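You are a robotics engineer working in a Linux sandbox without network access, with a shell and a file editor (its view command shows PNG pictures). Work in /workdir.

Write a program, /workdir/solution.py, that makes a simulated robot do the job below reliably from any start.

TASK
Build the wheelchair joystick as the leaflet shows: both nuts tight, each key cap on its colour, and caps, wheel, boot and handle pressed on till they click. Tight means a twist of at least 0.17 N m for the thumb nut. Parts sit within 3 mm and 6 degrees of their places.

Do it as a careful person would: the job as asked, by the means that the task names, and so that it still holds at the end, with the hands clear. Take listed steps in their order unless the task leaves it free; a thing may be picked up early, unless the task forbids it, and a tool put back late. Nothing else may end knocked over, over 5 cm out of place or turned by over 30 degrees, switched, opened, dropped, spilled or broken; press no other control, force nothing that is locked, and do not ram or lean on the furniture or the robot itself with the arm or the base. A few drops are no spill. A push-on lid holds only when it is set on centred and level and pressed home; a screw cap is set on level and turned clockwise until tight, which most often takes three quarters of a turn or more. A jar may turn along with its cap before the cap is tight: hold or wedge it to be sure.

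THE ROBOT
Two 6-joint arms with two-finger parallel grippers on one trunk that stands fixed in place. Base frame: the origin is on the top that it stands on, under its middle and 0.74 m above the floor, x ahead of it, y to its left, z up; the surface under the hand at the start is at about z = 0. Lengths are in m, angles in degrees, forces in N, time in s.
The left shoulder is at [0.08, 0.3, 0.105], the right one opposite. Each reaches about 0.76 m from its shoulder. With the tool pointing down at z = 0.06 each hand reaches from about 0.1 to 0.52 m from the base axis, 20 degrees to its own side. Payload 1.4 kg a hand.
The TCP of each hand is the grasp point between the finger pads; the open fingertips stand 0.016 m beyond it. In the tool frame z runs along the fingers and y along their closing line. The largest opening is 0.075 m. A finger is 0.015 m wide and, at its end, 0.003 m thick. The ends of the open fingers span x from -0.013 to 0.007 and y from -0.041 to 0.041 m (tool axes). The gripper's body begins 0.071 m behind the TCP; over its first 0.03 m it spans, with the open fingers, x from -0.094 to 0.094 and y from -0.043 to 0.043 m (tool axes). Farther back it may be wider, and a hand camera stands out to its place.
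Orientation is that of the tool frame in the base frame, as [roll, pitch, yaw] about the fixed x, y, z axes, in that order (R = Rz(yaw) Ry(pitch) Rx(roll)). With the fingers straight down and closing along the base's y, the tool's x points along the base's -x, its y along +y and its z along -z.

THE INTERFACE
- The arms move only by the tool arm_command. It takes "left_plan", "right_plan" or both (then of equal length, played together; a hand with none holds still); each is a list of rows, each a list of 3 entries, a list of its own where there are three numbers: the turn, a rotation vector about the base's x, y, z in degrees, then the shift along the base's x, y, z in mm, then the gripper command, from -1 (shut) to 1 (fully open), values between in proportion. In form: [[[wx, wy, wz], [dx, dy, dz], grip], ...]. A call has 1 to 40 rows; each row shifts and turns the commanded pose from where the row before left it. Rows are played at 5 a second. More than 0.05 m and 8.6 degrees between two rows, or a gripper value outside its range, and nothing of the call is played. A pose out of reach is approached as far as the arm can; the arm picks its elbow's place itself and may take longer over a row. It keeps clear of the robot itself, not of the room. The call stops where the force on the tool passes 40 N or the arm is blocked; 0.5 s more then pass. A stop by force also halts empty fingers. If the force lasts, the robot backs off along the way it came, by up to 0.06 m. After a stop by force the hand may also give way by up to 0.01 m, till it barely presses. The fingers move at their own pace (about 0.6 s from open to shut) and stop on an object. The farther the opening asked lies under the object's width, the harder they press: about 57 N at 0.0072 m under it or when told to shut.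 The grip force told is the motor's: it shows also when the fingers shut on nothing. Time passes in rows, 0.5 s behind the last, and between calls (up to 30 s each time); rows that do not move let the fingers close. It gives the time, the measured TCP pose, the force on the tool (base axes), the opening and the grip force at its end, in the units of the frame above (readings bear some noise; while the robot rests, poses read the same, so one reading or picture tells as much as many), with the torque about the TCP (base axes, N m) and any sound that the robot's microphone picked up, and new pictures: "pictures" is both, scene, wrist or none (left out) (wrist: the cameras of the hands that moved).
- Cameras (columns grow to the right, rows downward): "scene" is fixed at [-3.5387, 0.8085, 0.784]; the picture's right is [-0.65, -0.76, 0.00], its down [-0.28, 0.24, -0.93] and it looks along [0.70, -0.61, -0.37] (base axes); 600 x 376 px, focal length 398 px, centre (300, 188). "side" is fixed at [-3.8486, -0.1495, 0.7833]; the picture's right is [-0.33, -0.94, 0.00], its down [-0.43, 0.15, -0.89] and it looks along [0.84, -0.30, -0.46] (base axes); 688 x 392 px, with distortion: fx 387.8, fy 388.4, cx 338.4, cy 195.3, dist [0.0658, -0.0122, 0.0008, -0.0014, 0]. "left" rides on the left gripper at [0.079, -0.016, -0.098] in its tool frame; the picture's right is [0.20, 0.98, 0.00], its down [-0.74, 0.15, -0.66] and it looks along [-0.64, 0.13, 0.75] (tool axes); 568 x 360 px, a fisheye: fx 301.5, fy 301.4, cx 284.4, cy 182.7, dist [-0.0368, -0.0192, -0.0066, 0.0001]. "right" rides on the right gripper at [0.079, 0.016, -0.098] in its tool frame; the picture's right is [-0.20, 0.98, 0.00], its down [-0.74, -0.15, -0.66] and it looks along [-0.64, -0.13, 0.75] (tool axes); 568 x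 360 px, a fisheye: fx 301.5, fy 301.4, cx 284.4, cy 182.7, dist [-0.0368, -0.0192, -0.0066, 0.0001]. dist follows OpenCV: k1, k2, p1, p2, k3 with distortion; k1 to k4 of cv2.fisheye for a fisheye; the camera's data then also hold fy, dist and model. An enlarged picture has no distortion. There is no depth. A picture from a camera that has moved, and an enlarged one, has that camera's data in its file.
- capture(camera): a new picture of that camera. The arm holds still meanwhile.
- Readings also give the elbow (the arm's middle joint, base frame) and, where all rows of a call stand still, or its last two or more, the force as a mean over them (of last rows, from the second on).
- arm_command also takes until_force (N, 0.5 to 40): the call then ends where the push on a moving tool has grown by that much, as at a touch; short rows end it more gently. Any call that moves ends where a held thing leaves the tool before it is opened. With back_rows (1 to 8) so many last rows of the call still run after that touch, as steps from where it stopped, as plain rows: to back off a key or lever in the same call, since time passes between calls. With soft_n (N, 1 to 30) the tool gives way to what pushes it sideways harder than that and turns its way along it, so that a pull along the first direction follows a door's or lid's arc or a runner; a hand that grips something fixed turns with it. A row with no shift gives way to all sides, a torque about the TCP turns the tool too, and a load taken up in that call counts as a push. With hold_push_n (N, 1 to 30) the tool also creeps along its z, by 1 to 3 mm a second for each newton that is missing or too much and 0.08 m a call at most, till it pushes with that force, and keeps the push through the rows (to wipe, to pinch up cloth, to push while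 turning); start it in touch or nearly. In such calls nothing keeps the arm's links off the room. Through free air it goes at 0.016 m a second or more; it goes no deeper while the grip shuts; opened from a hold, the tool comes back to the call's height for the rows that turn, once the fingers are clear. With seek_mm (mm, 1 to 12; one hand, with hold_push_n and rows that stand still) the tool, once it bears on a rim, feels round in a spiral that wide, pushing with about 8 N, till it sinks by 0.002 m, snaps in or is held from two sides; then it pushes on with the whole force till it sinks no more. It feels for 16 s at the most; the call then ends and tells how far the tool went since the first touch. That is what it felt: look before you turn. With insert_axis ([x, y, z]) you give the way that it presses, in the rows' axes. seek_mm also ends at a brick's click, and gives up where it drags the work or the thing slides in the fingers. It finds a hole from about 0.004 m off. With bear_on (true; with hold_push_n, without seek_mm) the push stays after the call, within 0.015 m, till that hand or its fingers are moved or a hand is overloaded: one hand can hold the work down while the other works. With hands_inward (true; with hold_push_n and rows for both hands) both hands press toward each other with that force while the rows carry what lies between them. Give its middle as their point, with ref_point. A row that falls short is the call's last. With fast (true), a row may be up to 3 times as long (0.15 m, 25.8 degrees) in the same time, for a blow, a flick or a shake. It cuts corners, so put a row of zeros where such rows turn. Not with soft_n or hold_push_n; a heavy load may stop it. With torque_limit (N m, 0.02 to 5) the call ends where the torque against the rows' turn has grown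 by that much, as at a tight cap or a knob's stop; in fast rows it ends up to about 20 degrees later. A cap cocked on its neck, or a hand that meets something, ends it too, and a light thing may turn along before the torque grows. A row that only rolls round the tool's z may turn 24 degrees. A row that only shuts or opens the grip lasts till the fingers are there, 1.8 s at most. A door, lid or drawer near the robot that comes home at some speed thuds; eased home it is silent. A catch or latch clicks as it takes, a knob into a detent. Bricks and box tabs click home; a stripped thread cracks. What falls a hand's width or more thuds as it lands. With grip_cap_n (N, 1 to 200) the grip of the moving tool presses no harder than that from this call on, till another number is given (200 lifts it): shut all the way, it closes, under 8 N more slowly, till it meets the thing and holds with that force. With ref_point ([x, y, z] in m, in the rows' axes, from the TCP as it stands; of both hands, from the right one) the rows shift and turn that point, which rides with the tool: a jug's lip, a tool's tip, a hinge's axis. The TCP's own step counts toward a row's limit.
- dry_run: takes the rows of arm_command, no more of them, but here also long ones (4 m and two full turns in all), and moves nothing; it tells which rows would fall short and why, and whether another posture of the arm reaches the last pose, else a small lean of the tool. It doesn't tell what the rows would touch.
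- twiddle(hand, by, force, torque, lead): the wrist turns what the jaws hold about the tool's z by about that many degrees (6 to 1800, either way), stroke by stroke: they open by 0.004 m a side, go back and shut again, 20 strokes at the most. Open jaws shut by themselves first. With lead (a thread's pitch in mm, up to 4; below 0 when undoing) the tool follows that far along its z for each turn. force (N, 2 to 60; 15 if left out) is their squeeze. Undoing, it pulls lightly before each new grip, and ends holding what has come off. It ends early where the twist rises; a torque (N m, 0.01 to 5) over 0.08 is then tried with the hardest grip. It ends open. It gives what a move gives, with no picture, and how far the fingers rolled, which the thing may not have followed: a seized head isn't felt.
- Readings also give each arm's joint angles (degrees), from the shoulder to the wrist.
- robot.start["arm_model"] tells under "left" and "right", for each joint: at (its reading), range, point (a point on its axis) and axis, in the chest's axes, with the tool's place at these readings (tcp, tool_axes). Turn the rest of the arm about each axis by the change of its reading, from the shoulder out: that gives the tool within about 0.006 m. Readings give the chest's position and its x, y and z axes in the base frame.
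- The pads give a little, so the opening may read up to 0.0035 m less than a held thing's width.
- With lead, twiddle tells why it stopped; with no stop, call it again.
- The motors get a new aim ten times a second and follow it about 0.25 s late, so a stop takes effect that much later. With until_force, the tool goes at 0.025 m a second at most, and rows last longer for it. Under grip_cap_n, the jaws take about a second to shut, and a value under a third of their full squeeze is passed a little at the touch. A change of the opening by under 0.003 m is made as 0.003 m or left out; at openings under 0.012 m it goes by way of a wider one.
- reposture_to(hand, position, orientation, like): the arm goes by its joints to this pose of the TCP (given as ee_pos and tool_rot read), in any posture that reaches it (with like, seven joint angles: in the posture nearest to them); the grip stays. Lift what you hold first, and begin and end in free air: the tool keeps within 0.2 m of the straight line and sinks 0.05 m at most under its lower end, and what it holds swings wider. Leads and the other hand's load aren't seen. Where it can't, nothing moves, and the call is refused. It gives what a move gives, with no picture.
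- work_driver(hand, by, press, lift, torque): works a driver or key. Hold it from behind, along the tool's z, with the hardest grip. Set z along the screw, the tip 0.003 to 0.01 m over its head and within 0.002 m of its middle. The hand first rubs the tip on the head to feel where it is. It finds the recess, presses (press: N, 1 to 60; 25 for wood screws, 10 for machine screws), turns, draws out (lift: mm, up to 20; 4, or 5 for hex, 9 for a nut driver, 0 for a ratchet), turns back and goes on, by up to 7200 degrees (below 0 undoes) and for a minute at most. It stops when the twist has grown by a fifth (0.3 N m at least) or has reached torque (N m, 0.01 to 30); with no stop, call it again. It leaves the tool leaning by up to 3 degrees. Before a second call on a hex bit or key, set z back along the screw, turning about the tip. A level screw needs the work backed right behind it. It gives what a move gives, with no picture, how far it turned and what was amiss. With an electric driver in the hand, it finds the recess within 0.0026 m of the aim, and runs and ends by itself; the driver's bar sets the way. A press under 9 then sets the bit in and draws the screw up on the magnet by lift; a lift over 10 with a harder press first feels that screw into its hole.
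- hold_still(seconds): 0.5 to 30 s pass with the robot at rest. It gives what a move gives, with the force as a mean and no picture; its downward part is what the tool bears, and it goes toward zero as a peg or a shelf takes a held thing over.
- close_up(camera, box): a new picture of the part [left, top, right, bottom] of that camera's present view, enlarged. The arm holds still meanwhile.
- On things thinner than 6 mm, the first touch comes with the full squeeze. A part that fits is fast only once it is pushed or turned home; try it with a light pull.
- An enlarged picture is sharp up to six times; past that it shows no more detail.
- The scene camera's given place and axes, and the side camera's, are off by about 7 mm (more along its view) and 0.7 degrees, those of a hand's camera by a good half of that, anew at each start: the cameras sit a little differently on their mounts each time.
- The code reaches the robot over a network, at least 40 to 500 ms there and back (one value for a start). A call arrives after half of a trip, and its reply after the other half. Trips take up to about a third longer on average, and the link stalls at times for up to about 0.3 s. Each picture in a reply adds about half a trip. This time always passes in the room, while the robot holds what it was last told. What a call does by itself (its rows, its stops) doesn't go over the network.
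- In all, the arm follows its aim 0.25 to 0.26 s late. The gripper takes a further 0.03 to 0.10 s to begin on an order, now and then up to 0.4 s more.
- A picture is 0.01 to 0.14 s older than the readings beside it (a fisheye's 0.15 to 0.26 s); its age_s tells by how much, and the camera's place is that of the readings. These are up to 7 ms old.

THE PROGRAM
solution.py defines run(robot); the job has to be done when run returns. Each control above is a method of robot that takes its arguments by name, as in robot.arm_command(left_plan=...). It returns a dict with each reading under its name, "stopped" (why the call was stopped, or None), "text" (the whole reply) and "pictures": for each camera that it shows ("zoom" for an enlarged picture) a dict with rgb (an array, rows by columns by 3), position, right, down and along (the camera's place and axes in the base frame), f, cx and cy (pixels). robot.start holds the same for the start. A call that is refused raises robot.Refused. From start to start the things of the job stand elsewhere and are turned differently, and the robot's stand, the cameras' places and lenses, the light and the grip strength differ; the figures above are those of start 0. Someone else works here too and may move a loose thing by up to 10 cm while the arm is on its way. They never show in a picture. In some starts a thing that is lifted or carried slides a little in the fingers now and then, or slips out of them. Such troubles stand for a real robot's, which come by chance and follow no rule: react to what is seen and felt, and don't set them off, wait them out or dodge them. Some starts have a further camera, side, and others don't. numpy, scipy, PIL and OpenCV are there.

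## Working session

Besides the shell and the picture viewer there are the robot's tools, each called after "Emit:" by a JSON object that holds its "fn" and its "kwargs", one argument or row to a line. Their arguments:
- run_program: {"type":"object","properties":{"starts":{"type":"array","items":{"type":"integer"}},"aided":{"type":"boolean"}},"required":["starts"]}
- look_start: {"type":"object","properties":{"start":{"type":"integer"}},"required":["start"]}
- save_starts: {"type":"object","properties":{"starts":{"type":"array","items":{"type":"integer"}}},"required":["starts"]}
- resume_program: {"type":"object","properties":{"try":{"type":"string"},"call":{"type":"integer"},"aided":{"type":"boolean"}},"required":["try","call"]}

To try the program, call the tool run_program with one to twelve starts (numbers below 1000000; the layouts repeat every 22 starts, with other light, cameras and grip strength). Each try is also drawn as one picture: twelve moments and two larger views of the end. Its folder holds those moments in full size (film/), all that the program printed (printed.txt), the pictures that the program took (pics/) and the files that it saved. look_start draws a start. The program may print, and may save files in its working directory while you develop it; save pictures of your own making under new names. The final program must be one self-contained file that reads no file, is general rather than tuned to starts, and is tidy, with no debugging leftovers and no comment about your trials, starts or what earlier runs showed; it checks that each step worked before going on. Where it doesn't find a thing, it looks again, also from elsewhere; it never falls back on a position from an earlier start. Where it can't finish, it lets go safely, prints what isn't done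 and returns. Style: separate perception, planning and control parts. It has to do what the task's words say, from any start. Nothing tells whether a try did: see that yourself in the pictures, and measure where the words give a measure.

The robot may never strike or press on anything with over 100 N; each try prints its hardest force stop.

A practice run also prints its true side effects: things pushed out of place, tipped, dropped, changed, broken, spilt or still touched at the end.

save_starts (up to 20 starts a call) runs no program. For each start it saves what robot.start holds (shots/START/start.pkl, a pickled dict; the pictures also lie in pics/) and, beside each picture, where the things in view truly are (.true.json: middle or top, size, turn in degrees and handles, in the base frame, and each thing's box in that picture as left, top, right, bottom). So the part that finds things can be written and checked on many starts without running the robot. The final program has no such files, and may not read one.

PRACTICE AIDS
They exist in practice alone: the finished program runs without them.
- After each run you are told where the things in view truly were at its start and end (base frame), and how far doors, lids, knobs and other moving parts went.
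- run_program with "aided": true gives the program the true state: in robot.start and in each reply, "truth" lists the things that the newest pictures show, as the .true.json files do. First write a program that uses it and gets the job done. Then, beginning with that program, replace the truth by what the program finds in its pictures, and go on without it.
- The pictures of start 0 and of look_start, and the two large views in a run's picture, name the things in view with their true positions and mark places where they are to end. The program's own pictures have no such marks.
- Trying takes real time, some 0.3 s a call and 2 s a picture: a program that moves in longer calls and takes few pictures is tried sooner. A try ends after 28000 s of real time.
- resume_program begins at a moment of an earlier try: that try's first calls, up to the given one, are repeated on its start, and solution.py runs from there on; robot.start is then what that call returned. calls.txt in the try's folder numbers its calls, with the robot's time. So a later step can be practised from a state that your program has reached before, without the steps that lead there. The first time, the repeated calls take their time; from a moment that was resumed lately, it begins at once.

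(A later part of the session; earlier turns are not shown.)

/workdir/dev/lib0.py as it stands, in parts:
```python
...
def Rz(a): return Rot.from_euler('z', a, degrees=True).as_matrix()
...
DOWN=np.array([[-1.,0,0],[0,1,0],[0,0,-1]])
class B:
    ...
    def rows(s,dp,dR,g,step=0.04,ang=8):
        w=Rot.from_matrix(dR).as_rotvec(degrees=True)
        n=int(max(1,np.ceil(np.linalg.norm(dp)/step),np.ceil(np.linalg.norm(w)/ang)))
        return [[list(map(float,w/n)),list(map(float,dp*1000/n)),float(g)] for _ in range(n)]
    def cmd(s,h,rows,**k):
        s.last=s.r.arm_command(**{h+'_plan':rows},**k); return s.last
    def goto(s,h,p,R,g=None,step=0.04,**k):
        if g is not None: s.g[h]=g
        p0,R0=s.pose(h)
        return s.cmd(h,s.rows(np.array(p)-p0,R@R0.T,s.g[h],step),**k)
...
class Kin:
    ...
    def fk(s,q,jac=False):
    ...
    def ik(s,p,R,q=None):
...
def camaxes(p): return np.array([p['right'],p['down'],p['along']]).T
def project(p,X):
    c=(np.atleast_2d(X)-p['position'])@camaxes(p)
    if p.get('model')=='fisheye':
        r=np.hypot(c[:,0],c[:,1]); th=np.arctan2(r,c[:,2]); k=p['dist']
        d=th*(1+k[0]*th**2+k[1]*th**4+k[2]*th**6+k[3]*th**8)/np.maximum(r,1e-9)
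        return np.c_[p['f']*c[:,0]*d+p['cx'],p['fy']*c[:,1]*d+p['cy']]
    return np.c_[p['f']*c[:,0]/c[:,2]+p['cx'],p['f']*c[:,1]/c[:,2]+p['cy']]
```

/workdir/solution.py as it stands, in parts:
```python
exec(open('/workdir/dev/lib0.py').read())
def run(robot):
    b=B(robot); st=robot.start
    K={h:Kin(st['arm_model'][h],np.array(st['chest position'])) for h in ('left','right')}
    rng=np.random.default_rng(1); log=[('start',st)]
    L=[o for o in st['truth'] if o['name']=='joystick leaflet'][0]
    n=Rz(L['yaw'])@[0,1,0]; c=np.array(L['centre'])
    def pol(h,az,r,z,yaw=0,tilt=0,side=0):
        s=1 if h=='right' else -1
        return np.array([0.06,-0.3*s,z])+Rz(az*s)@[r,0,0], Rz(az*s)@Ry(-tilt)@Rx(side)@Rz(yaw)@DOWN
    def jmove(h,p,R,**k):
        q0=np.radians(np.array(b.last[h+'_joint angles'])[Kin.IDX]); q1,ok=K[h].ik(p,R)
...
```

View /tmp/a.png

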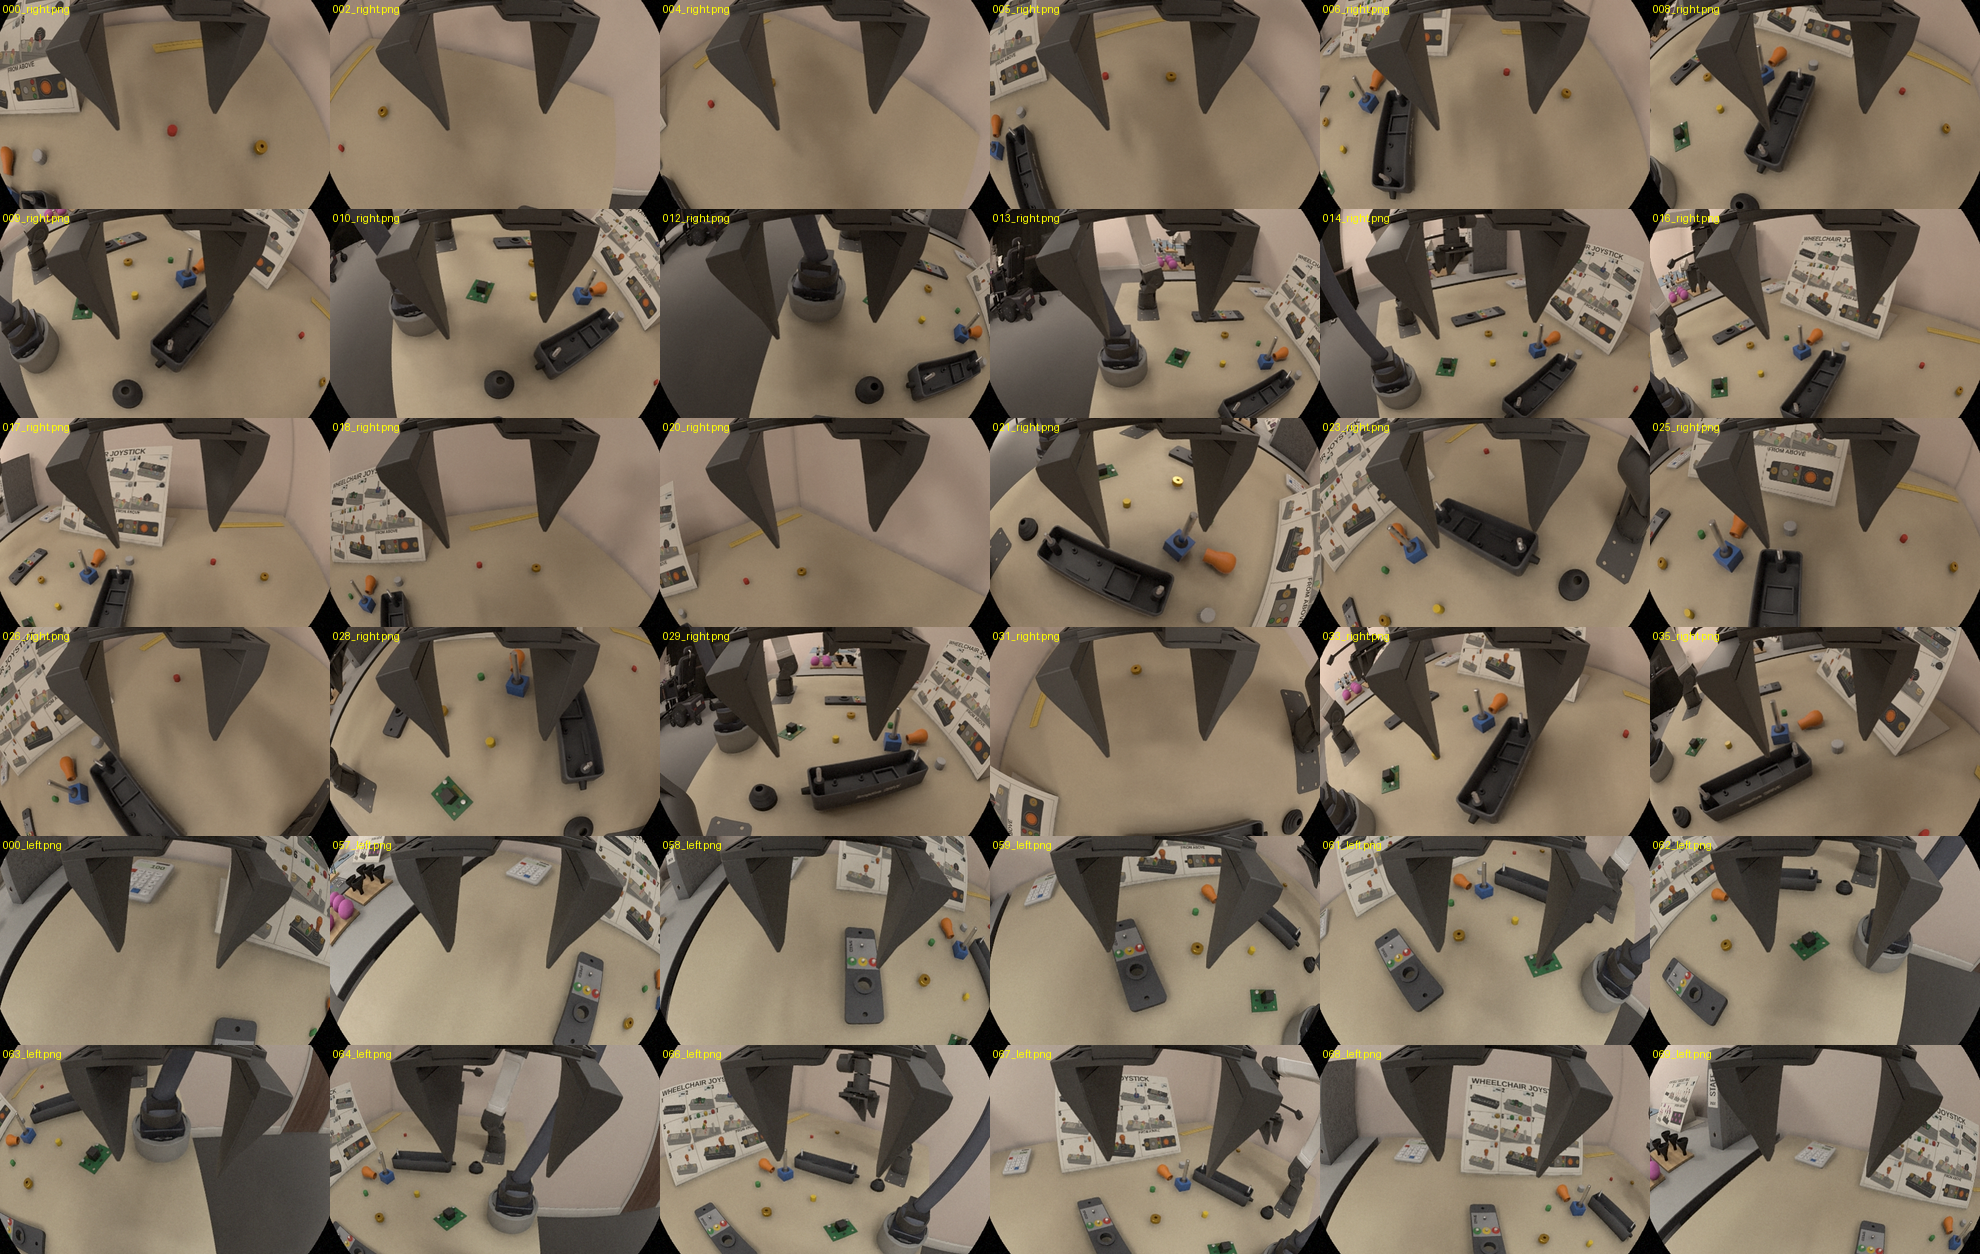

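```bash
cd /workdir; cat > dev/ba0.py <<'E'
exec(open('/workdir/dev/lib0.py').read())
import sys, scipy.sparse as sp
from scipy.optimize import least_squares
np.set_printoptions(precision=2,suppress=True,linewidth=180)
def rays(p,uv):
    x=(uv[:,0]-p['cx'])/p['f']; y=(uv[:,1]-p['cy'])/p['fy']; d=np.hypot(x,y); th=d.copy(); k=p['dist']
    for _ in range(15): th=d/(1+k[0]*th**2+k[1]*th**4+k[2]*th**6+k[3]*th**8)
    s=np.sin(th)/np.maximum(d,1e-9); return np.c_[x*s,y*s,np.cos(th)]
run=sys.argv[1]
log=pickle.load(open(run+'/log.pkl','rb')); st=log[0][1]
K={h:Kin(st['arm_model'][h],np.array(st['chest position'])) for h in ('left','right')}
V=[]
sift=cv2.SIFT_create(contrastThreshold=0.015)
mask={}
for h in K:
    A=np.array([r['pictures'][h]['rgb'].mean(2) for hh,r in log[1:] if hh==h])
    m=(np.percentile(A,85,axis=0)>0.55*np.median(np.percentile(A,85,axis=0)[:100,200:400])).astype('uint8'); mask[h]=cv2.erode(m,np.ones((11,11)))
for h,r in log[1:]:
    p=r['pictures'][h]; g=cv2.cvtColor(p['rgb'],cv2.COLOR_RGB2GRAY)
    kp,de=sift.detectAndCompute(g,mask[h]); 
    if len(kp)<5: continue
    uv=np.array([k.pt for k in kp])-0.25; de=np.sqrt(de/de.sum(1,keepdims=True))
    u,_,v=np.linalg.svd(camaxes(p))
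    V.append(dict(h=h,p=p,uv=uv,de=de.astype('float32'),ray=rays(p,uv),R=u@v,t=p['position'],q=np.radians(np.array(r[h+'_joint angles'])[Kin.IDX]),r=r))
bf=cv2.BFMatcher(); par={}
def find(a):
    while par.setdefault(a,a)!=a: a=par[a]
    return a
for i,a in enumerate(V):
    for j,b in enumerate(V[:i]):
        m=[x for x,y in bf.knnMatch(a['de'],b['de'],k=2) if x.distance<0.75*y.distance]
        if len(m)<12: continue
        ia=np.array([x.queryIdx for x in m]); ib=np.array([x.trainIdx for x in m])
        da=a['ray'][ia]@a['R'].T; db=b['ray'][ib]@b['R'].T; n=np.cross(b['t']-a['t'],da); e=np.abs((n*db).sum(1))/np.linalg.norm(n,axis=1)
        ok=(e<0.12)&(a['ray'][ia,2]>0.3)&(b['ray'][ib,2]>0.3); ia=ia[ok]; ib=ib[ok]
        if len(ia)<12: continue
        E,inl=cv2.findEssentialMat(a['ray'][ia,:2]/a['ray'][ia,2:],b['ray'][ib,:2]/b['ray'][ib,2:],np.eye(3),cv2.RANSAC,0.999,0.003)
        if inl is None or inl.sum()<12: continue
        for x,y in zip(ia[inl[:,0]>0],ib[inl[:,0]>0]): par[find((i,x))]=find((j,y))
T={}
for k in list(par): T.setdefault(find(k),[]).append(k)
obs=[];X=[]
for t in T.values():
    if len(t)<3 or len({i for i,_ in t})<len(t): continue
    A=np.zeros((3,3));bb=np.zeros(3)
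    for i,k in t:
        d=V[i]['R']@V[i]['ray'][k]; M=np.eye(3)-np.outer(d,d); A+=M; bb+=M@V[i]['t']
    x=np.linalg.solve(A+1e-9*np.eye(3),bb)
    e=[np.linalg.norm((x-V[i]['t'])/np.linalg.norm(x-V[i]['t'])-V[i]['R']@V[i]['ray'][k]) for i,k in t]
    if max(e)>0.1 or np.linalg.norm(x)>1.2 or min(np.linalg.norm(x-V[i]['t']) for i,_ in t)<0.15: continue
    for i,k in t: obs.append((i,len(X),*V[i]['ray'][k]))
    X.append(x)
obs=np.array(obs);X=np.array(X); vi=obs[:,0].astype(int); pi=obs[:,1].astype(int); ray=obs[:,2:]
print(len(V),'views',len(X),'pts',len(obs),'obs',np.bincount(vi,minlength=len(V)))
for v in V: v.pop('de')
pickle.dump((V,X,vi,pi,ray,st),open(run+'/tracks.pkl','wb'))
E
for s in 1 3 13; do python3 dev/ba0.py runs/005_start$s; done
cat > dev/ba1.py <<'E'
exec(open('/workdir/dev/lib0.py').read())
import sys, scipy.sparse as sp, scipy.sparse.linalg as sl
np.set_printoptions(precision=2,suppress=True,linewidth=180)
run=sys.argv[1]; sv=float(sys.argv[2])
V,X,vi,pi,ray,st=pickle.load(open(run+'/tracks.pkl','rb'))
K={h:Kin(st['arm_model'][h],np.array(st['chest position'])) for h in ('left','right')}
def skew(v):
    S=np.zeros(v.shape[:-1]+(3,3)); S[...,0,1]=-v[...,2];S[...,0,2]=v[...,1];S[...,1,0]=v[...,2];S[...,1,2]=-v[...,0];S[...,2,0]=-v[...,1];S[...,2,1]=v[...,0]; return S
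for v in V:
    p,R,J,P=K[v['h']].fk(v['q'],True); v['fk']=(p,R); A=J[3:].T
    com=[(P[1]+P[2])/2,(P[2]+P[3])/2,(P[3]+P[4])/2,P[4],P[5]-R[:,2]*-0.03]; m=[1.2,0.9,0.4,0.4,0.7]
    v['tau']=np.array([0]+[sum(A[j]@np.cross(com[k]-P[j],[0,0,-9.81*m[k]]) for k in range(j-1,5)) for j in range(1,6)])
NA=18
def pose(v,a,d):
    k=K[v['h']]; p1,R1=k.fk(v['q']+a[:6]+a[12:18]*v['tau']+d); p0,R0=v['fk']; D=R1@R0.T
    R=D@v['R']; t=D@(v['t']-p0)+p1
    return R@cv2.Rodrigues(a[6:9])[0],t+R@a[9:12]
a={h:np.zeros(NA) for h in K}; d=np.zeros((len(V),6)); off={'right':0,'left':NA}
sig=np.r_[np.r_[np.full(6,0.04),np.full(3,0.007),np.full(3,0.004),np.full(6,0.01)].tolist()*2,np.full(6*len(V),np.radians(sv))]
for it in range(25):
    Ps=[];Js=[]
    for i,v in enumerate(V):
        R,t=pose(v,a[v['h']],d[i]); Ps.append((R,t)); J=np.zeros((6,NA+6))
        for k in range(NA+6):
            e=np.zeros(NA+6); e[k]=1e-6; R2,t2=pose(v,a[v['h']]+e[:NA],d[i]+e[NA:]); W=R2@R.T
            J[:,k]=np.r_[W[2,1],W[0,2],W[1,0],t2-t]/1e-6
        Js.append(J)
    R=np.array([p[0] for p in Ps])[vi]; t=np.array([p[1] for p in Ps])[vi]; Js=np.array(Js)[vi]
    w=X[pi]-t; L=np.linalg.norm(w,axis=1); u=w/L[:,None]; dd=np.einsum('nij,nj->ni',R,ray)
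    r=(u-dd)*300; e=np.linalg.norm(r,axis=1); c=max(0.7,30*0.6**it); wt=1/np.sqrt(1+(e/c)**2)/0.4
    M=(np.eye(3)-u[:,:,None]*u[:,None,:])/L[:,None,None]
    Jc=np.concatenate([skew(dd),-M],2)@Js; Jall=np.concatenate([Jc,M],2)*300*wt[:,None,None]
    n0=2*NA+6*len(V)
    cols=np.c_[np.array([off[V[i]['h']] for i in vi])[:,None]+np.arange(NA),2*NA+6*vi[:,None]+np.arange(6),n0+3*pi[:,None]+np.arange(3)]
    Jm=sp.csr_matrix((Jall.ravel(),(np.repeat(np.arange(3*len(vi)),NA+9),np.repeat(cols,3,axis=0).ravel())),shape=(3*len(vi),n0+X.size))
    x=np.r_[a['right'],a['left'],d.ravel()]
    H=(Jm.T@Jm+sp.diags(np.r_[1/sig**2,np.full(X.size,10.)])).tocsc(); g=Jm.T@(r*wt[:,None]).ravel()+np.r_[x/sig**2,np.zeros(X.size)]
    lu=sl.splu(H); s=-lu.solve(g); x+=s[:n0]; X=X+s[n0:].reshape(-1,3); a={'right':x[:NA],'left':x[NA:2*NA]}; d=x[2*NA:].reshape(-1,6)
print('median px',np.median(e),'inl',(e<1).mean())
C=np.sqrt(np.diag(lu.solve(np.eye(H.shape[0],2*NA))[:2*NA]))
for h in K:
    for nm,z in ((h,a[h]),('  +-',C[off[h]:off[h]+NA])): print(nm,'joints',np.degrees(z[:6]),'mount',np.degrees(z[6:9]),z[9:12]*1000,'sag deg/Nm',np.degrees(z[12:]))
    ok=[i for i,v in enumerate(V) if v['h']==h and (vi==i).sum()>40]
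    print(' per-view dev std',np.degrees(d[ok]).std(0), 'tau',np.array([V[i]['tau'] for i in ok]).mean(0))
    if len(sys.argv)>3:
        for i in ok: print(i,np.degrees(d[i]),np.sign(V[i]['q']-V[i-1]['q']).astype(int),np.degrees(V[i]['q']).round(),V[i]['tau'])
    for i in ok[:3]: print('   err',Rot.from_matrix(Ps[i][0]@V[i]['R'].T).as_rotvec(degrees=True),(Ps[i][1]-V[i]['t'])*1000)
pickle.dump((Ps,X,a,d),open(run+'/ba.pkl','wb'))
E
for s in 1 3 13; do python3 dev/ba1.py runs/005_start$s 0.2;done;  python3 dev/ba1.py runs/005_start1 0.005 | head -1
```

```text
59 views 1206 pts 7224 obs [  0   0  62  91  99  96 149  63 188 268 245 196 158  32  64 159  85 160  22 194   5 143  76 184 105 132 102 162 112  92 106 161  83 180 113 114  83  84  94 113 107  38 119 237
 233 201 170 169  91  98  86  64 173 149 210  89 130 121 164]
58 views 1203 pts 6847 obs [  4  17  60  80  73 128 106  31 106 200 214 240 152  88  52 162  74 176  53 152  53 143 102 220 197 123  90 136 112 108 145 150  77 133 114 127  73  91  67  80 114  47 174 174
 241 145 166 139  45 137 101  32 172 189  72 135 130 125]
59 views 1308 pts 7960 obs [  0   3  94  99  74 154 139  80 198 306 259 274 153  85  65 194  85 203  27 171  50 121 123 238 146 157 153 139 183 128  99 143 125 143 119 128 101  91 111 101 105  65 144 239
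 241 196 152 171 101 105  91  30 184 145 214  67 151 123 174]
median px 0.32328243937744994 inl 0.8475913621262459
left joints [ 0.26  0.32 -0.25  0.01 -1.9   0.77] mount [0.22 0.24 0.09] [ 2.98 -1.24  4.14] sag deg/Nm [ 0.    0.04  0.07  0.6   0.88 -0.  ]
  +- joints [0.09 0.17 1.19 0.29 0.12 0.4 ] mount [0.09 0.27 0.3 ] [0.87 0.65 0.65] sag deg/Nm [0.57 0.03 0.21 0.2  0.43 0.57]
 per-view dev std [0.23 0.14 0.12 0.13 0.17 0.21] tau [ 0.    3.29  5.14  0.5  -0.01  0.  ]
   err [-1.67  0.83  0.43] [ 1.43 -0.7  -3.79]
   err [-1.3   1.41  0.77] [ 1.39 -0.62 -3.41]
   err [-0.65  1.87  1.05] [ 1.27 -1.97 -3.2 ]
right joints [-0.21  1.04 -1.84  2.73  2.14 -1.54] mount [-0.09  0.29  0.12] [ 1.68 -4.57  2.52] sag deg/Nm [-0.   -0.04  0.25  0.68  1.35  0.  ]
  +- joints [0.08 0.13 1.13 0.27 0.08 0.39] mount [0.06 0.26 0.29] [0.87 0.44 0.51] sag deg/Nm [0.57 0.03 0.2  0.19 0.38 0.57]
 per-view dev std [0.44 0.2  0.15 0.14 0.17 0.3 ] tau [0.   2.96 5.16 0.48 0.01 0.  ]
   err [-1.28  3.42  0.27] [-5.88 -3.6   0.93]
   err [-2.44  2.59  0.91] [-4.9  -5.97  1.  ]
   err [-3.36  1.32  0.75] [-1.94 -7.09  1.13]
median px 0.2951401168737737 inl 0.8793632247699722
left joints [-1.53  0.03  1.42  1.82 -2.08 -2.17] mount [ 0.39 -0.35 -0.13] [-3.13  1.    0.06] sag deg/Nm [-0.   -0.   -0.19  0.59  1.3  -0.  ]
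  +- joints [0.1  0.18 1.21 0.29 0.12 0.4 ] mount [0.1  0.27 0.3 ] [0.88 0.64 0.7 ] sag deg/Nm [0.57 0.04 0.21 0.2  0.43 0.57]
 per-view dev std [0.5  0.26 0.23 0.16 0.26 0.44] tau [ 0.    3.16  5.12  0.48 -0.    0.  ]
   err [-3.13  1.83 -0.88] [-5.65  0.03  5.85]
   err [-1.91  2.72  0.72] [-3.64  3.19  4.38]
   err [-0.66  3.46  0.56] [-2.27  4.41  4.98]
right joints [ 0.23  0.28 -1.27 -0.34 -1.43  0.24] mount [-0.07 -0.07 -0.03] [-1.01  0.49  3.14] sag deg/Nm [ 0.   -0.06  0.27  0.51  1.74 -0.  ]
  +- joints [0.08 0.13 1.12 0.27 0.08 0.39] mount [0.06 0.26 0.29] [0.84 0.41 0.49] sag deg/Nm [0.57 0.03 0.2  0.19 0.38 0.57]
 per-view dev std [0.52 0.19 0.22 0.13 0.25 0.38] tau [ 0.    3.    5.16  0.49  0.02 -0.  ]
   err [ 1.12 -0.22 -0.85] [ 2.81 -0.34 -2.84]
   err [ 1.14  0.26 -1.06] [ 2.56  0.03 -2.79]
   err [ 1.06  0.78 -0.76] [ 1.87  1.93 -3.15]
median px 0.28804366942552995 inl 0.8756281407035176
left joints [-1.98 -0.27  0.75  2.93 -2.64 -4.36] mount [-0.01  0.04  0.32] [-4.01 -1.94  5.83] sag deg/Nm [-0.    0.04 -0.02  0.64  0.96 -0.  ]
  +- joints [0.09 0.17 1.19 0.28 0.12 0.4 ] mount [0.09 0.27 0.3 ] [0.87 0.62 0.64] sag deg/Nm [0.57 0.03 0.21 0.2  0.43 0.57]
 per-view dev std [0.35 0.19 0.16 0.1  0.21 0.22] tau [ 0.    3.29  5.13  0.49 -0.    0.  ]
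   err [-2.98  3.14 -2.98] [-8.67  3.54  0.86]
   err [-1.61  3.85 -2.01] [-5.67  7.42  0.29]
   err [ 0.04  4.29 -1.8 ] [-2.57  8.31  0.75]
right joints [ 1.3   0.39 -1.56  1.01 -0.17 -1.47] mount [-0.16  0.27  0.21] [-1.32  2.87 -2.06] sag deg/Nm [ 0.   -0.01  0.18  0.53  0.85  0.  ]
  +- joints [0.08 0.13 1.11 0.27 0.08 0.39] mount [0.06 0.26 0.29] [0.85 0.43 0.52] sag deg/Nm [0.57 0.02 0.2  0.19 0.38 0.57]
 per-view dev std [0.25 0.11 0.09 0.1  0.12 0.18] tau [0.   2.91 5.15 0.49 0.01 0.  ]
   err [0.65 0.38 2.39] [-0.9  -2.39  6.67]
   err [0.28 0.62 2.29] [ 0.23 -2.04  6.78]
   err [-0.08  0.73  2.29] [ 1.48 -2.83  6.99]
Still running in the background as job /tmp/bash_jobs.1000/9d31376e44eb (pid 1312).
```

```bash
cd /workdir; kill -- -$(cat /tmp/bash_jobs.1000/9d31376e44eb/pid); export OMP_NUM_THREADS=1 OPENBLAS_NUM_THREADS=1; python3 - <<'E'
exec(open('/workdir/dev/lib0.py').read())
np.set_printoptions(precision=2,suppress=True,linewidth=180,sign=' ')
for run in ('runs/005_start3',):
    V,X,vi,pi,ray,st=pickle.load(open(run+'/tracks.pkl','rb')); Ps,X,a,d=pickle.load(open(run+'/ba.pkl','rb'))
    for i,v in enumerate(V):
        if (vi==i).sum()>40: print(v['h'][0],np.degrees(d[i]),''.join('+' if x>0.01 else '-' if x<-0.01 else '0' for x in v['q']-V[i-1]['q']),np.degrees(v['q']).round().astype(int))
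E
```

```text
r [-0.64  0.03  0.1  -0.02  0.2   0.18] ++0000 [-12 -12 110  82  90   0]
r [-0.96 -0.05  0.15  0.01  0.18  0.06] +00000 [ 12 -12 110  82  90   0]
r [-0.59 -0.02  0.21 -0.1   0.02  0.14] +00000 [ 36 -12 110  83  90   0]
r [-0.75 -0.04 -0.01  0.07  0.06  0.2 ] +00000 [ 60 -13 110  83  90   0]
r [-1.07 -0.23 -0.01 -0.1  -0.07  0.08] ++0000 [ 84 -12 110  82  90   0]
r [ 0.48  0.07 -0.13 -0.02 -0.03  0.11] ---+00 [ 95 -31 102  84  90   0]
r [ 0.62 -0.19 -0.12 -0.04 -0.04 -0.14] -0000+ [ 70 -30 102  84  90   0]
r [ 0.59 -0.14 -0.12  0.06 -0.11 -0.09] -00000 [ 45 -31 102  83  90   0]
r [ 0.38 -0.08 -0.08 -0.06 -0.22 -0.23] --0000 [ 20 -31 103  83  90   0]
r [ 0.53  0.06 -0.05 -0.1  -0.22 -0.22] -+00-- [ -6 -31 102  84  89  -1]
r [ 0.77  0.26  0.11 -0.14 -0.3  -0.41] -000++ [-29 -31 102  84  90   1]
r [-0.42 -0.06  0.03  0.12  0.14  0.21] ++--+- [ 50   4 100  68  94 -80]
r [ 0.26  0.   -0.27 -0.01  0.03 -0.66] --+--+ [ 44 -26 125  63  84  79]
r [ 0.12  0.12  0.37 -0.12 -0.38  0.51] -+-++- [ 30  11  91  76  94  10]
r [ 0.62  0.35 -0.19 -0.01  0.44 -0.4 ] --+--+ [ -1 -13 115  74  68  19]
r [-0.54 -0.17  0.21 -0.01 -0.04 -0.01] ++-+++ [ 52   9  96  76  70  28]
r [-0.   -0.1  -0.13  0.17 -0.05  0.38] --+-+- [ 37 -30 123  73  72 -60]
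r [ 0.81  0.01  0.19  0.16  0.24 -0.64] -+---+ [-10 -14 119  66  71  64]
r [-0.62  0.04  0.17 -0.11 -0.15  0.18] +--++- [ 37 -17 114  72  78 -10]
r [ 0.19  0.21  0.21  0.16  0.03  0.52] -+-+0- [ 19   6  93  76  78 -57]
r [-0.19  0.15 -0.35  0.01 -0.11 -0.  ] +-+-++ [ 41 -38 127  71  98 -54]
r [-0.09 -0.35 -0.14  0.03  0.   -0.47] ++0+++ [ 51 -35 127  72 107 -20]
r [ 0.13  0.14  0.08  0.07  0.29  0.25] -+-+-- [ 34  -5 105  76  92 -82]
r [ 0.17 -0.12 -0.07 -0.16  0.02 -0.46] +-+--+ [ 37 -17 122  68  68  67]
r [-0.53 -0.12  0.53  0.17 -0.94  0.92] ++--+- [ 59  -4 105  60 101  51]
r [ 0.55  0.47 -0.53 -0.26  0.34 -0.16] --++-+ [ 53 -29 121  78  96  60]
r [ 0.06 -0.28 -0.13  0.07 -0.07 -0.3 ] -++0-+ [ 39 -27 123  77  92  86]
r [-0.03 -0.07  0.24  0.02 -0.11  0.66] -+--+- [ 26  -9 111  62  95 -36]
r [-0.1  -0.07 -0.05  0.01 -0.07 -0.32] ++-+++ [ 65  -6 105  68 103  34]
r [ 0.51  0.13 -0.31 -0.19  0.3  -0.43] --++-+ [ 48 -18 121  75  78  62]
r [-0.29 -0.27 -0.    0.18 -0.41  0.58] +-+-+- [ 49 -28 123  69  91  14]
r [ 0.49 -0.28  0.19  0.35 -0.05 -0.07] -+-0++ [ 45   4  96  69  95  26]
r [ 0.67  0.38 -0.25 -0.24  0.23 -0.26] --++-+ [  7 -17 117  73  86  28]
l [ 0.14 -0.33 -0.23  0.28 -0.11 -0.02] -+-++- [-12 -13 110  82  90   0]
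l [-1.   -0.22 -0.06 -0.13  0.17  0.46] ++-000 [ 12 -12 109  83  90   0]
l [-0.93 -0.19 -0.14  0.05  0.04  0.36] +0+000 [ 36 -12 110  82  90   0]
l [-0.64 -0.01 -0.08  0.03  0.17  0.12] +-0000 [ 60 -13 110  82  90   0]
l [-0.49  0.    0.16 -0.02  0.01  0.38] ++-+00 [ 84 -12 110  83  90   0]
l [-0.77  0.06  0.27 -0.11 -0.04  0.48] +0000- [107 -12 110  83  90  -1]
l [ 0.48  0.44  0.5  -0.2  -0.39 -0.35] ---+++ [ 96 -31 102  84  91   1]
l [ 0.47 -0.26 -0.04  0.21 -0.09 -0.08] -000-- [ 70 -30 102  84  90   0]
l [ 0.53 -0.26 -0.04  0.05 -0.27 -0.28] --+000 [ 45 -31 103  83  90   0]
l [ 0.1  -0.14 -0.18 -0.12 -0.4  -0.37] -+-00+ [ 21 -30 102  84  90   1]
l [ 0.19 -0.25 -0.25 -0.11 -0.35 -0.3 ] --0000 [ -4 -31 102  83  90   1]
l [-0.26 -0.14  0.24 -0.02  0.2  -0.08] +++-++ [ 71  -4 103  67 107  54]
l [-0.    0.13  0.07  0.03  0.33  0.35] -+++-- [ 43  -1 106  71  75 -10]
l [ 0.58  0.07  0.03  0.01  0.23 -0.81] -+---+ [  25    1  104   66   73   38]
l [-0.06  0.24 -0.06  0.04 -0.19  0.09] +-++++ [ 64 -10 112  75  99  65]
l [-0.39 -0.09  0.29  0.08 -0.15  0.49] ++--0- [ 62   2 102  70 109 -23]
l [ 0.6   0.74 -0.44  0.31  0.66 -0.71] --+--+ [ 27 -19 121  55  79  -7]
l [-0.    0.05 -0.14 -0.29  0.29 -0.85] ++-+++ [ 39  -6 110  77  82  65]
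l [-0.19  0.07 -0.01  0.19  0.05  0.57] +-+-+- [ 70 -26 120  66  95  21]
l [ 0.6  -0.29  0.42  0.06  0.08  0.59] -+-+-- [ 33   4 100  67  90 -10]
l [ 0.15  0.14 -0.07 -0.27 -0.29  0.1 ] --+-+- [ 26 -26 122  66  96 -14]
```

```bash
cd /workdir; cat > solution.py <<'E'
exec(open('/workdir/dev/lib0.py').read())
def run(robot):
    b=B(robot); st=robot.start; h='right'
    k=Kin(st['arm_model'][h],np.array(st['chest position']))
    o=[o for o in st['truth'] if o['name']=='circuit board'][0]; c=np.array(o['centre'])
    az=np.degrees(np.arctan2(c[1]+0.3,c[0]-0.06)); R=Rz(az)@DOWN
    b.goto(h,np.r_[c[:2],0.13],R); p=np.r_[c[:2],0.05]; b.goto(h,p,R,step=0.015)
    q=k.ik(*b.pose(h))[0]; log=[]
    for j in range(6):
        seq=[1]*8+[-1]*14+[1]*14+[-1]*8 if j in(0,4,5) else [1]*5+[-1]*8+[1]*8+[-1]*5
        for s in seq:
            q2=q.copy(); q2[j]+=s*np.radians(0.2)
            (p0,R0),(p1,R1)=k.fk(q),k.fk(q2); q=q2
            r=b.cmd(h,b.rows(p1-p0,R1@R0.T,1),pictures='wrist'); log.append((j,q.copy(),r))
    pickle.dump((st,log),open('log.pkl','wb'))
E
```

```text
(no output)
```

Emit:
{"fn": "run_program", "kwargs": {
  "starts": [3],
  "aided": true
}}

```text
start 3: the program ran to its end; ended at 301 s after 212 calls; force stops 0; side effects: none; picture: runs/006_start3/film.png
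truly, at the start (base frame, m): joystick case middle [0.171, -0.207, 0.028], turned -89.0 degrees; stick unit middle [0.354, -0.334, 0.043], turned -40.0 degrees; circuit board middle [0.28, -0.164, 0.01], turned 127.0 degrees; joystick cover middle [0.37, 0.092, 0.01], turned -101.0 degrees; thumb nut middle [0.312, -0.075, 0.007], turned -149.0 degrees; thumb nut middle [0.377, -0.391, 0.007], turned -2.0 degrees; key cap middle [0.379, -0.24, 0.006], turned 95.0 degrees; key cap middle [0.256, -0.259, 0.006], turned -75.0 degrees; speed wheel middle [0.355, -0.134, 0.008], turned 124.0 degrees; rubber boot middle [0.391, -0.072, 0.013], turned -137.0 degrees; joystick leaflet middle [0.563, -0.101, 0.133], turned -90.0 degrees; calculator middle [0.64, 0.3, 0.01], turned -98.0 degrees; ruler middle [0.66, -0.57, 0.002], turned -82.0 degrees; target ball middle [0.233, 0.692, 0.035], turned -90.0 degrees
truly, at the end (base frame, m): joystick case middle [0.171, -0.207, 0.028], turned -89.0 degrees; stick unit middle [0.354, -0.334, 0.043], turned -40.0 degrees; circuit board middle [0.28, -0.164, 0.01], turned 127.0 degrees; joystick cover middle [0.37, 0.092, 0.01], turned -101.0 degrees; thumb nut middle [0.312, -0.075, 0.007], turned -149.0 degrees; thumb nut middle [0.377, -0.391, 0.007], turned -2.0 degrees; key cap middle [0.379, -0.24, 0.006], turned 95.0 degrees; key cap middle [0.256, -0.259, 0.006], turned -75.0 degrees; speed wheel middle [0.355, -0.134, 0.008], turned 124.0 degrees; rubber boot middle [0.391, -0.072, 0.013], turned -137.0 degrees; calculator middle [0.64, 0.3, 0.01], turned -98.0 degrees; joystick leaflet middle [0.563, -0.101, 0.133], turned -90.0 degrees; target ball middle [0.233, 0.692, 0.035], turned -90.0 degrees
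```

```bash
cd /workdir; cat > dev/plot.py <<'E'
import numpy as np
from PIL import Image, ImageDraw
COL=['red','blue','green','black','orange','magenta','cyan','gray']
def plots(panels,cols=3,w=560,h=330,out='/tmp/a.png'):
    W=Image.new('RGB',(cols*w,-(-len(panels)//cols)*h),'white'); d=ImageDraw.Draw(W)
    for n,(title,series) in enumerate(panels):
        ox,oy=(n%cols)*w,(n//cols)*h
        S=[(np.arange(len(s)),np.asarray(s,float)) if not isinstance(s,tuple) else (np.asarray(s[0],float),np.asarray(s[1],float)) for s in series]
        x0=min(np.nanmin(s[0]) for s in S);x1=max(np.nanmax(s[0]) for s in S)+1e-9;y0=min(np.nanmin(s[1]) for s in S);y1=max(np.nanmax(s[1]) for s in S)+1e-9
        P=lambda x,y:(ox+50+(x-x0)/(x1-x0)*(w-60),oy+h-20-(y-y0)/(y1-y0)*(h-40))
        for y in np.linspace(y0,y1,6): d.line([P(x0,y),P(x1,y)],fill='#ddd'); d.text((ox+2,P(x0,y)[1]-5),f'{y:.2f}',fill='black')
        for x in np.linspace(x0,x1,6)[:-1]: d.text((P(x,y0)[0],oy+h-15),f'{x:.1f}',fill='black')
        d.text((ox+60,oy+3),title,fill='black')
        for s,c in zip(S,COL):
            pts=[P(x,y) for x,y in zip(*s) if np.isfinite(y)]; d.line(pts,fill=c)
            for p in pts: d.ellipse([p[0]-1.5,p[1]-1.5,p[0]+1.5,p[1]+1.5],fill=c)
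    W.save(out)
E
python3 - <<'E'
exec(open('/workdir/dev/lib0.py').read()); exec(open('/workdir/dev/plot.py').read())
import glob
st,log=pickle.load(open(glob.glob('runs/006*')[0]+'/log.pkl','rb')); h='right'
k=Kin(st['arm_model'][h],np.array(st['chest position']))
o=[o for o in st['truth'] if o['name']=='circuit board'][0]; c=np.array(o['centre'])
G=lambda r:cv2.cvtColor(r['pictures'][h]['rgb'],cv2.COLOR_RGB2GRAY)
P=[]
for j in range(6):
    L=[l for l in log if l[0]==j]; p0=L[0][2]['pictures'][h]; g0=G(L[0][2]); uv=project(p0,c)[0]
    m=np.zeros_like(g0); cv2.circle(m,(int(uv[0]),int(uv[1])),55,1,-1)
    f=cv2.goodFeaturesToTrack(g0,40,0.03,4,mask=m); q0=L[0][1]
    def rays(p,uv):
        x=(uv[:,0]-p['cx'])/p['f']; y=(uv[:,1]-p['cy'])/p['fy']; d=np.hypot(x,y); th=d.copy(); k=p['dist']
        for _ in range(15): th=d/(1+k[0]*th**2+k[1]*th**4+k[2]*th**6+k[3]*th**8)
        s=np.sin(th)/np.maximum(d,1e-9); return np.c_[x*s,y*s,np.cos(th)]
    D=rays(p0,f[:,0])@camaxes(p0).T; X=p0['position']+D*((0.006-p0['position'][2])/D[:,2:])
    q2=q0.copy(); q2[j]+=0.001; (a,Ra),(b_,Rb)=k.fk(q0),k.fk(q2); X2=(X-b_)@Rb@Ra.T+a
    J=(project(p0,X2)-project(p0,X)).ravel()/np.degrees(0.001)
    t=[];mo=[]
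    for _,q,r in L:
        f2=cv2.calcOpticalFlowPyrLK(g0,G(r),f,None,winSize=(21,21))[0]; t.append(J@(f2-f).ravel()/(J@J))
        p=r['pictures'][h]; u,_,v=np.linalg.svd(camaxes(p)); mo.append(r[h+'_joint angles'][Kin.IDX[j]])
    cm=np.degrees([l[1][j] for l in L])
    P.append((f'J{j+1} red cmd, blue motor, green link',[cm-cm[0],np.array(mo)-cm[0],np.array(t)+mo[0]-cm[0]]))
plots(P)
print([l[2]['clock'] for l in log[:6]])
E
```

```text
[5.2, 6.5, 8.0, 9.4, 10.8, 12.2]
```

View /tmp/a.png

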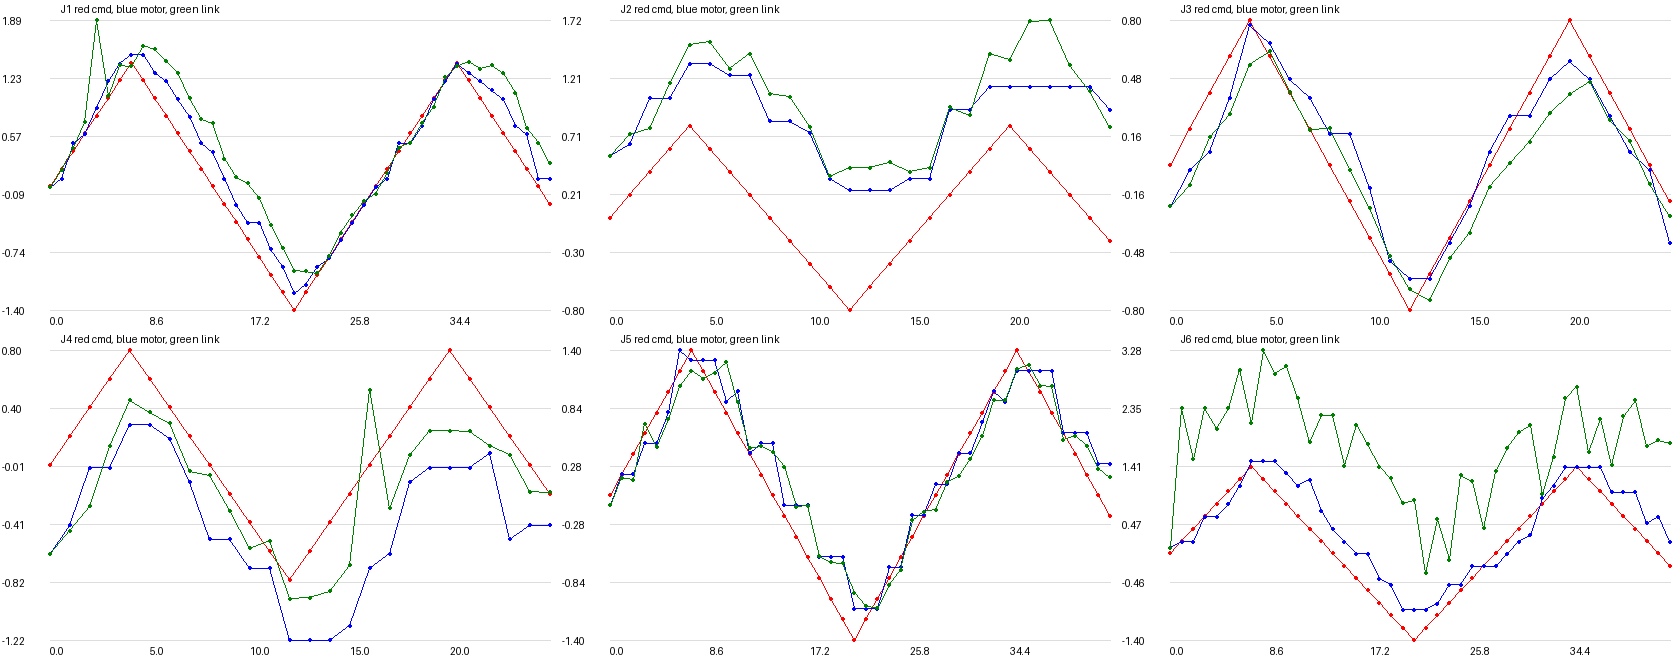

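```bash
cd /workdir; cat >> dev/lib0.py <<'E'
def rays(p,uv):
    uv=np.atleast_2d(uv); x=(uv[:,0]-p['cx'])/p['f']; y=(uv[:,1]-p['cy'])/p.get('fy',p['f']); d=np.hypot(x,y)
    if p.get('model')=='fisheye':
        th=d.copy(); k=p['dist']
        for _ in range(15): th=d/(1+k[0]*th**2+k[1]*th**4+k[2]*th**6+k[3]*th**8)
    else: th=np.arctan(d)
    s=np.sin(th)/np.maximum(d,1e-9); return np.c_[x*s,y*s,np.cos(th)]
E
python3 - <<'E'
exec(open('/workdir/dev/lib0.py').read()); exec(open('/workdir/dev/plot.py').read())
import glob
st,log=pickle.load(open(glob.glob('runs/006*')[0]+'/log.pkl','rb')); h='right'
k=Kin(st['arm_model'][h],np.array(st['chest position']))
o=[o for o in st['truth'] if o['name']=='circuit board'][0]; c=np.array(o['centre'])
az=np.degrees(np.arctan2(c[1]+0.3,c[0]-0.06))
G=lambda r:cv2.cvtColor(r['pictures'][h]['rgb'],cv2.COLOR_RGB2GRAY)
E=np.array([(np.array(r[h+'_ee_pos'])-k.fk(q)[0])@Rz(az)*1000 for j,q,r in log])
Q=np.array([np.array(r[h+'_joint angles'])[Kin.IDX]-np.degrees(q) for j,q,r in log])
F=np.array([np.array(r[h+'_force'])@Rz(az) for j,q,r in log])
p0=log[0][2]['pictures'][h]; g0=G(log[0][2]); uv=project(p0,c)[0]
m=np.zeros_like(g0); cv2.circle(m,(int(uv[0]),int(uv[1])),45,1,-1)
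f=cv2.goodFeaturesToTrack(g0,30,0.03,4,mask=m)
D=rays(p0,f[:,0])@camaxes(p0).T; X=p0['position']+D*((0.006-p0['position'][2])/D[:,2:])
R=[]
for j,q,r in log:
    p=r['pictures'][h]; pr=project(p,X).astype('float32')[:,None]
    f2=cv2.calcOpticalFlowPyrLK(g0,G(r),f,pr.copy(),winSize=(21,21),flags=cv2.OPTFLOW_USE_INITIAL_FLOW,maxLevel=1)[0]
    D=rays(p,f2[:,0])@camaxes(p).T; X2=p['position']+D*((0.006-p['position'][2])/D[:,2:])
    R.append(np.median(X2-X,0)@Rz(az)*1000)
R=np.array(R)
plots([('reading - cmd mm (rad,tan,z)',list(E.T)),('apparent object shift mm (rad,tan)',list(R.T[:2])),('joint err 1-3',list(Q.T[:3])),('joint err 4-6',list(Q.T[3:])),('force',list(F.T))],cols=2,w=900,h=330)
E
```

```text
(no output)
```

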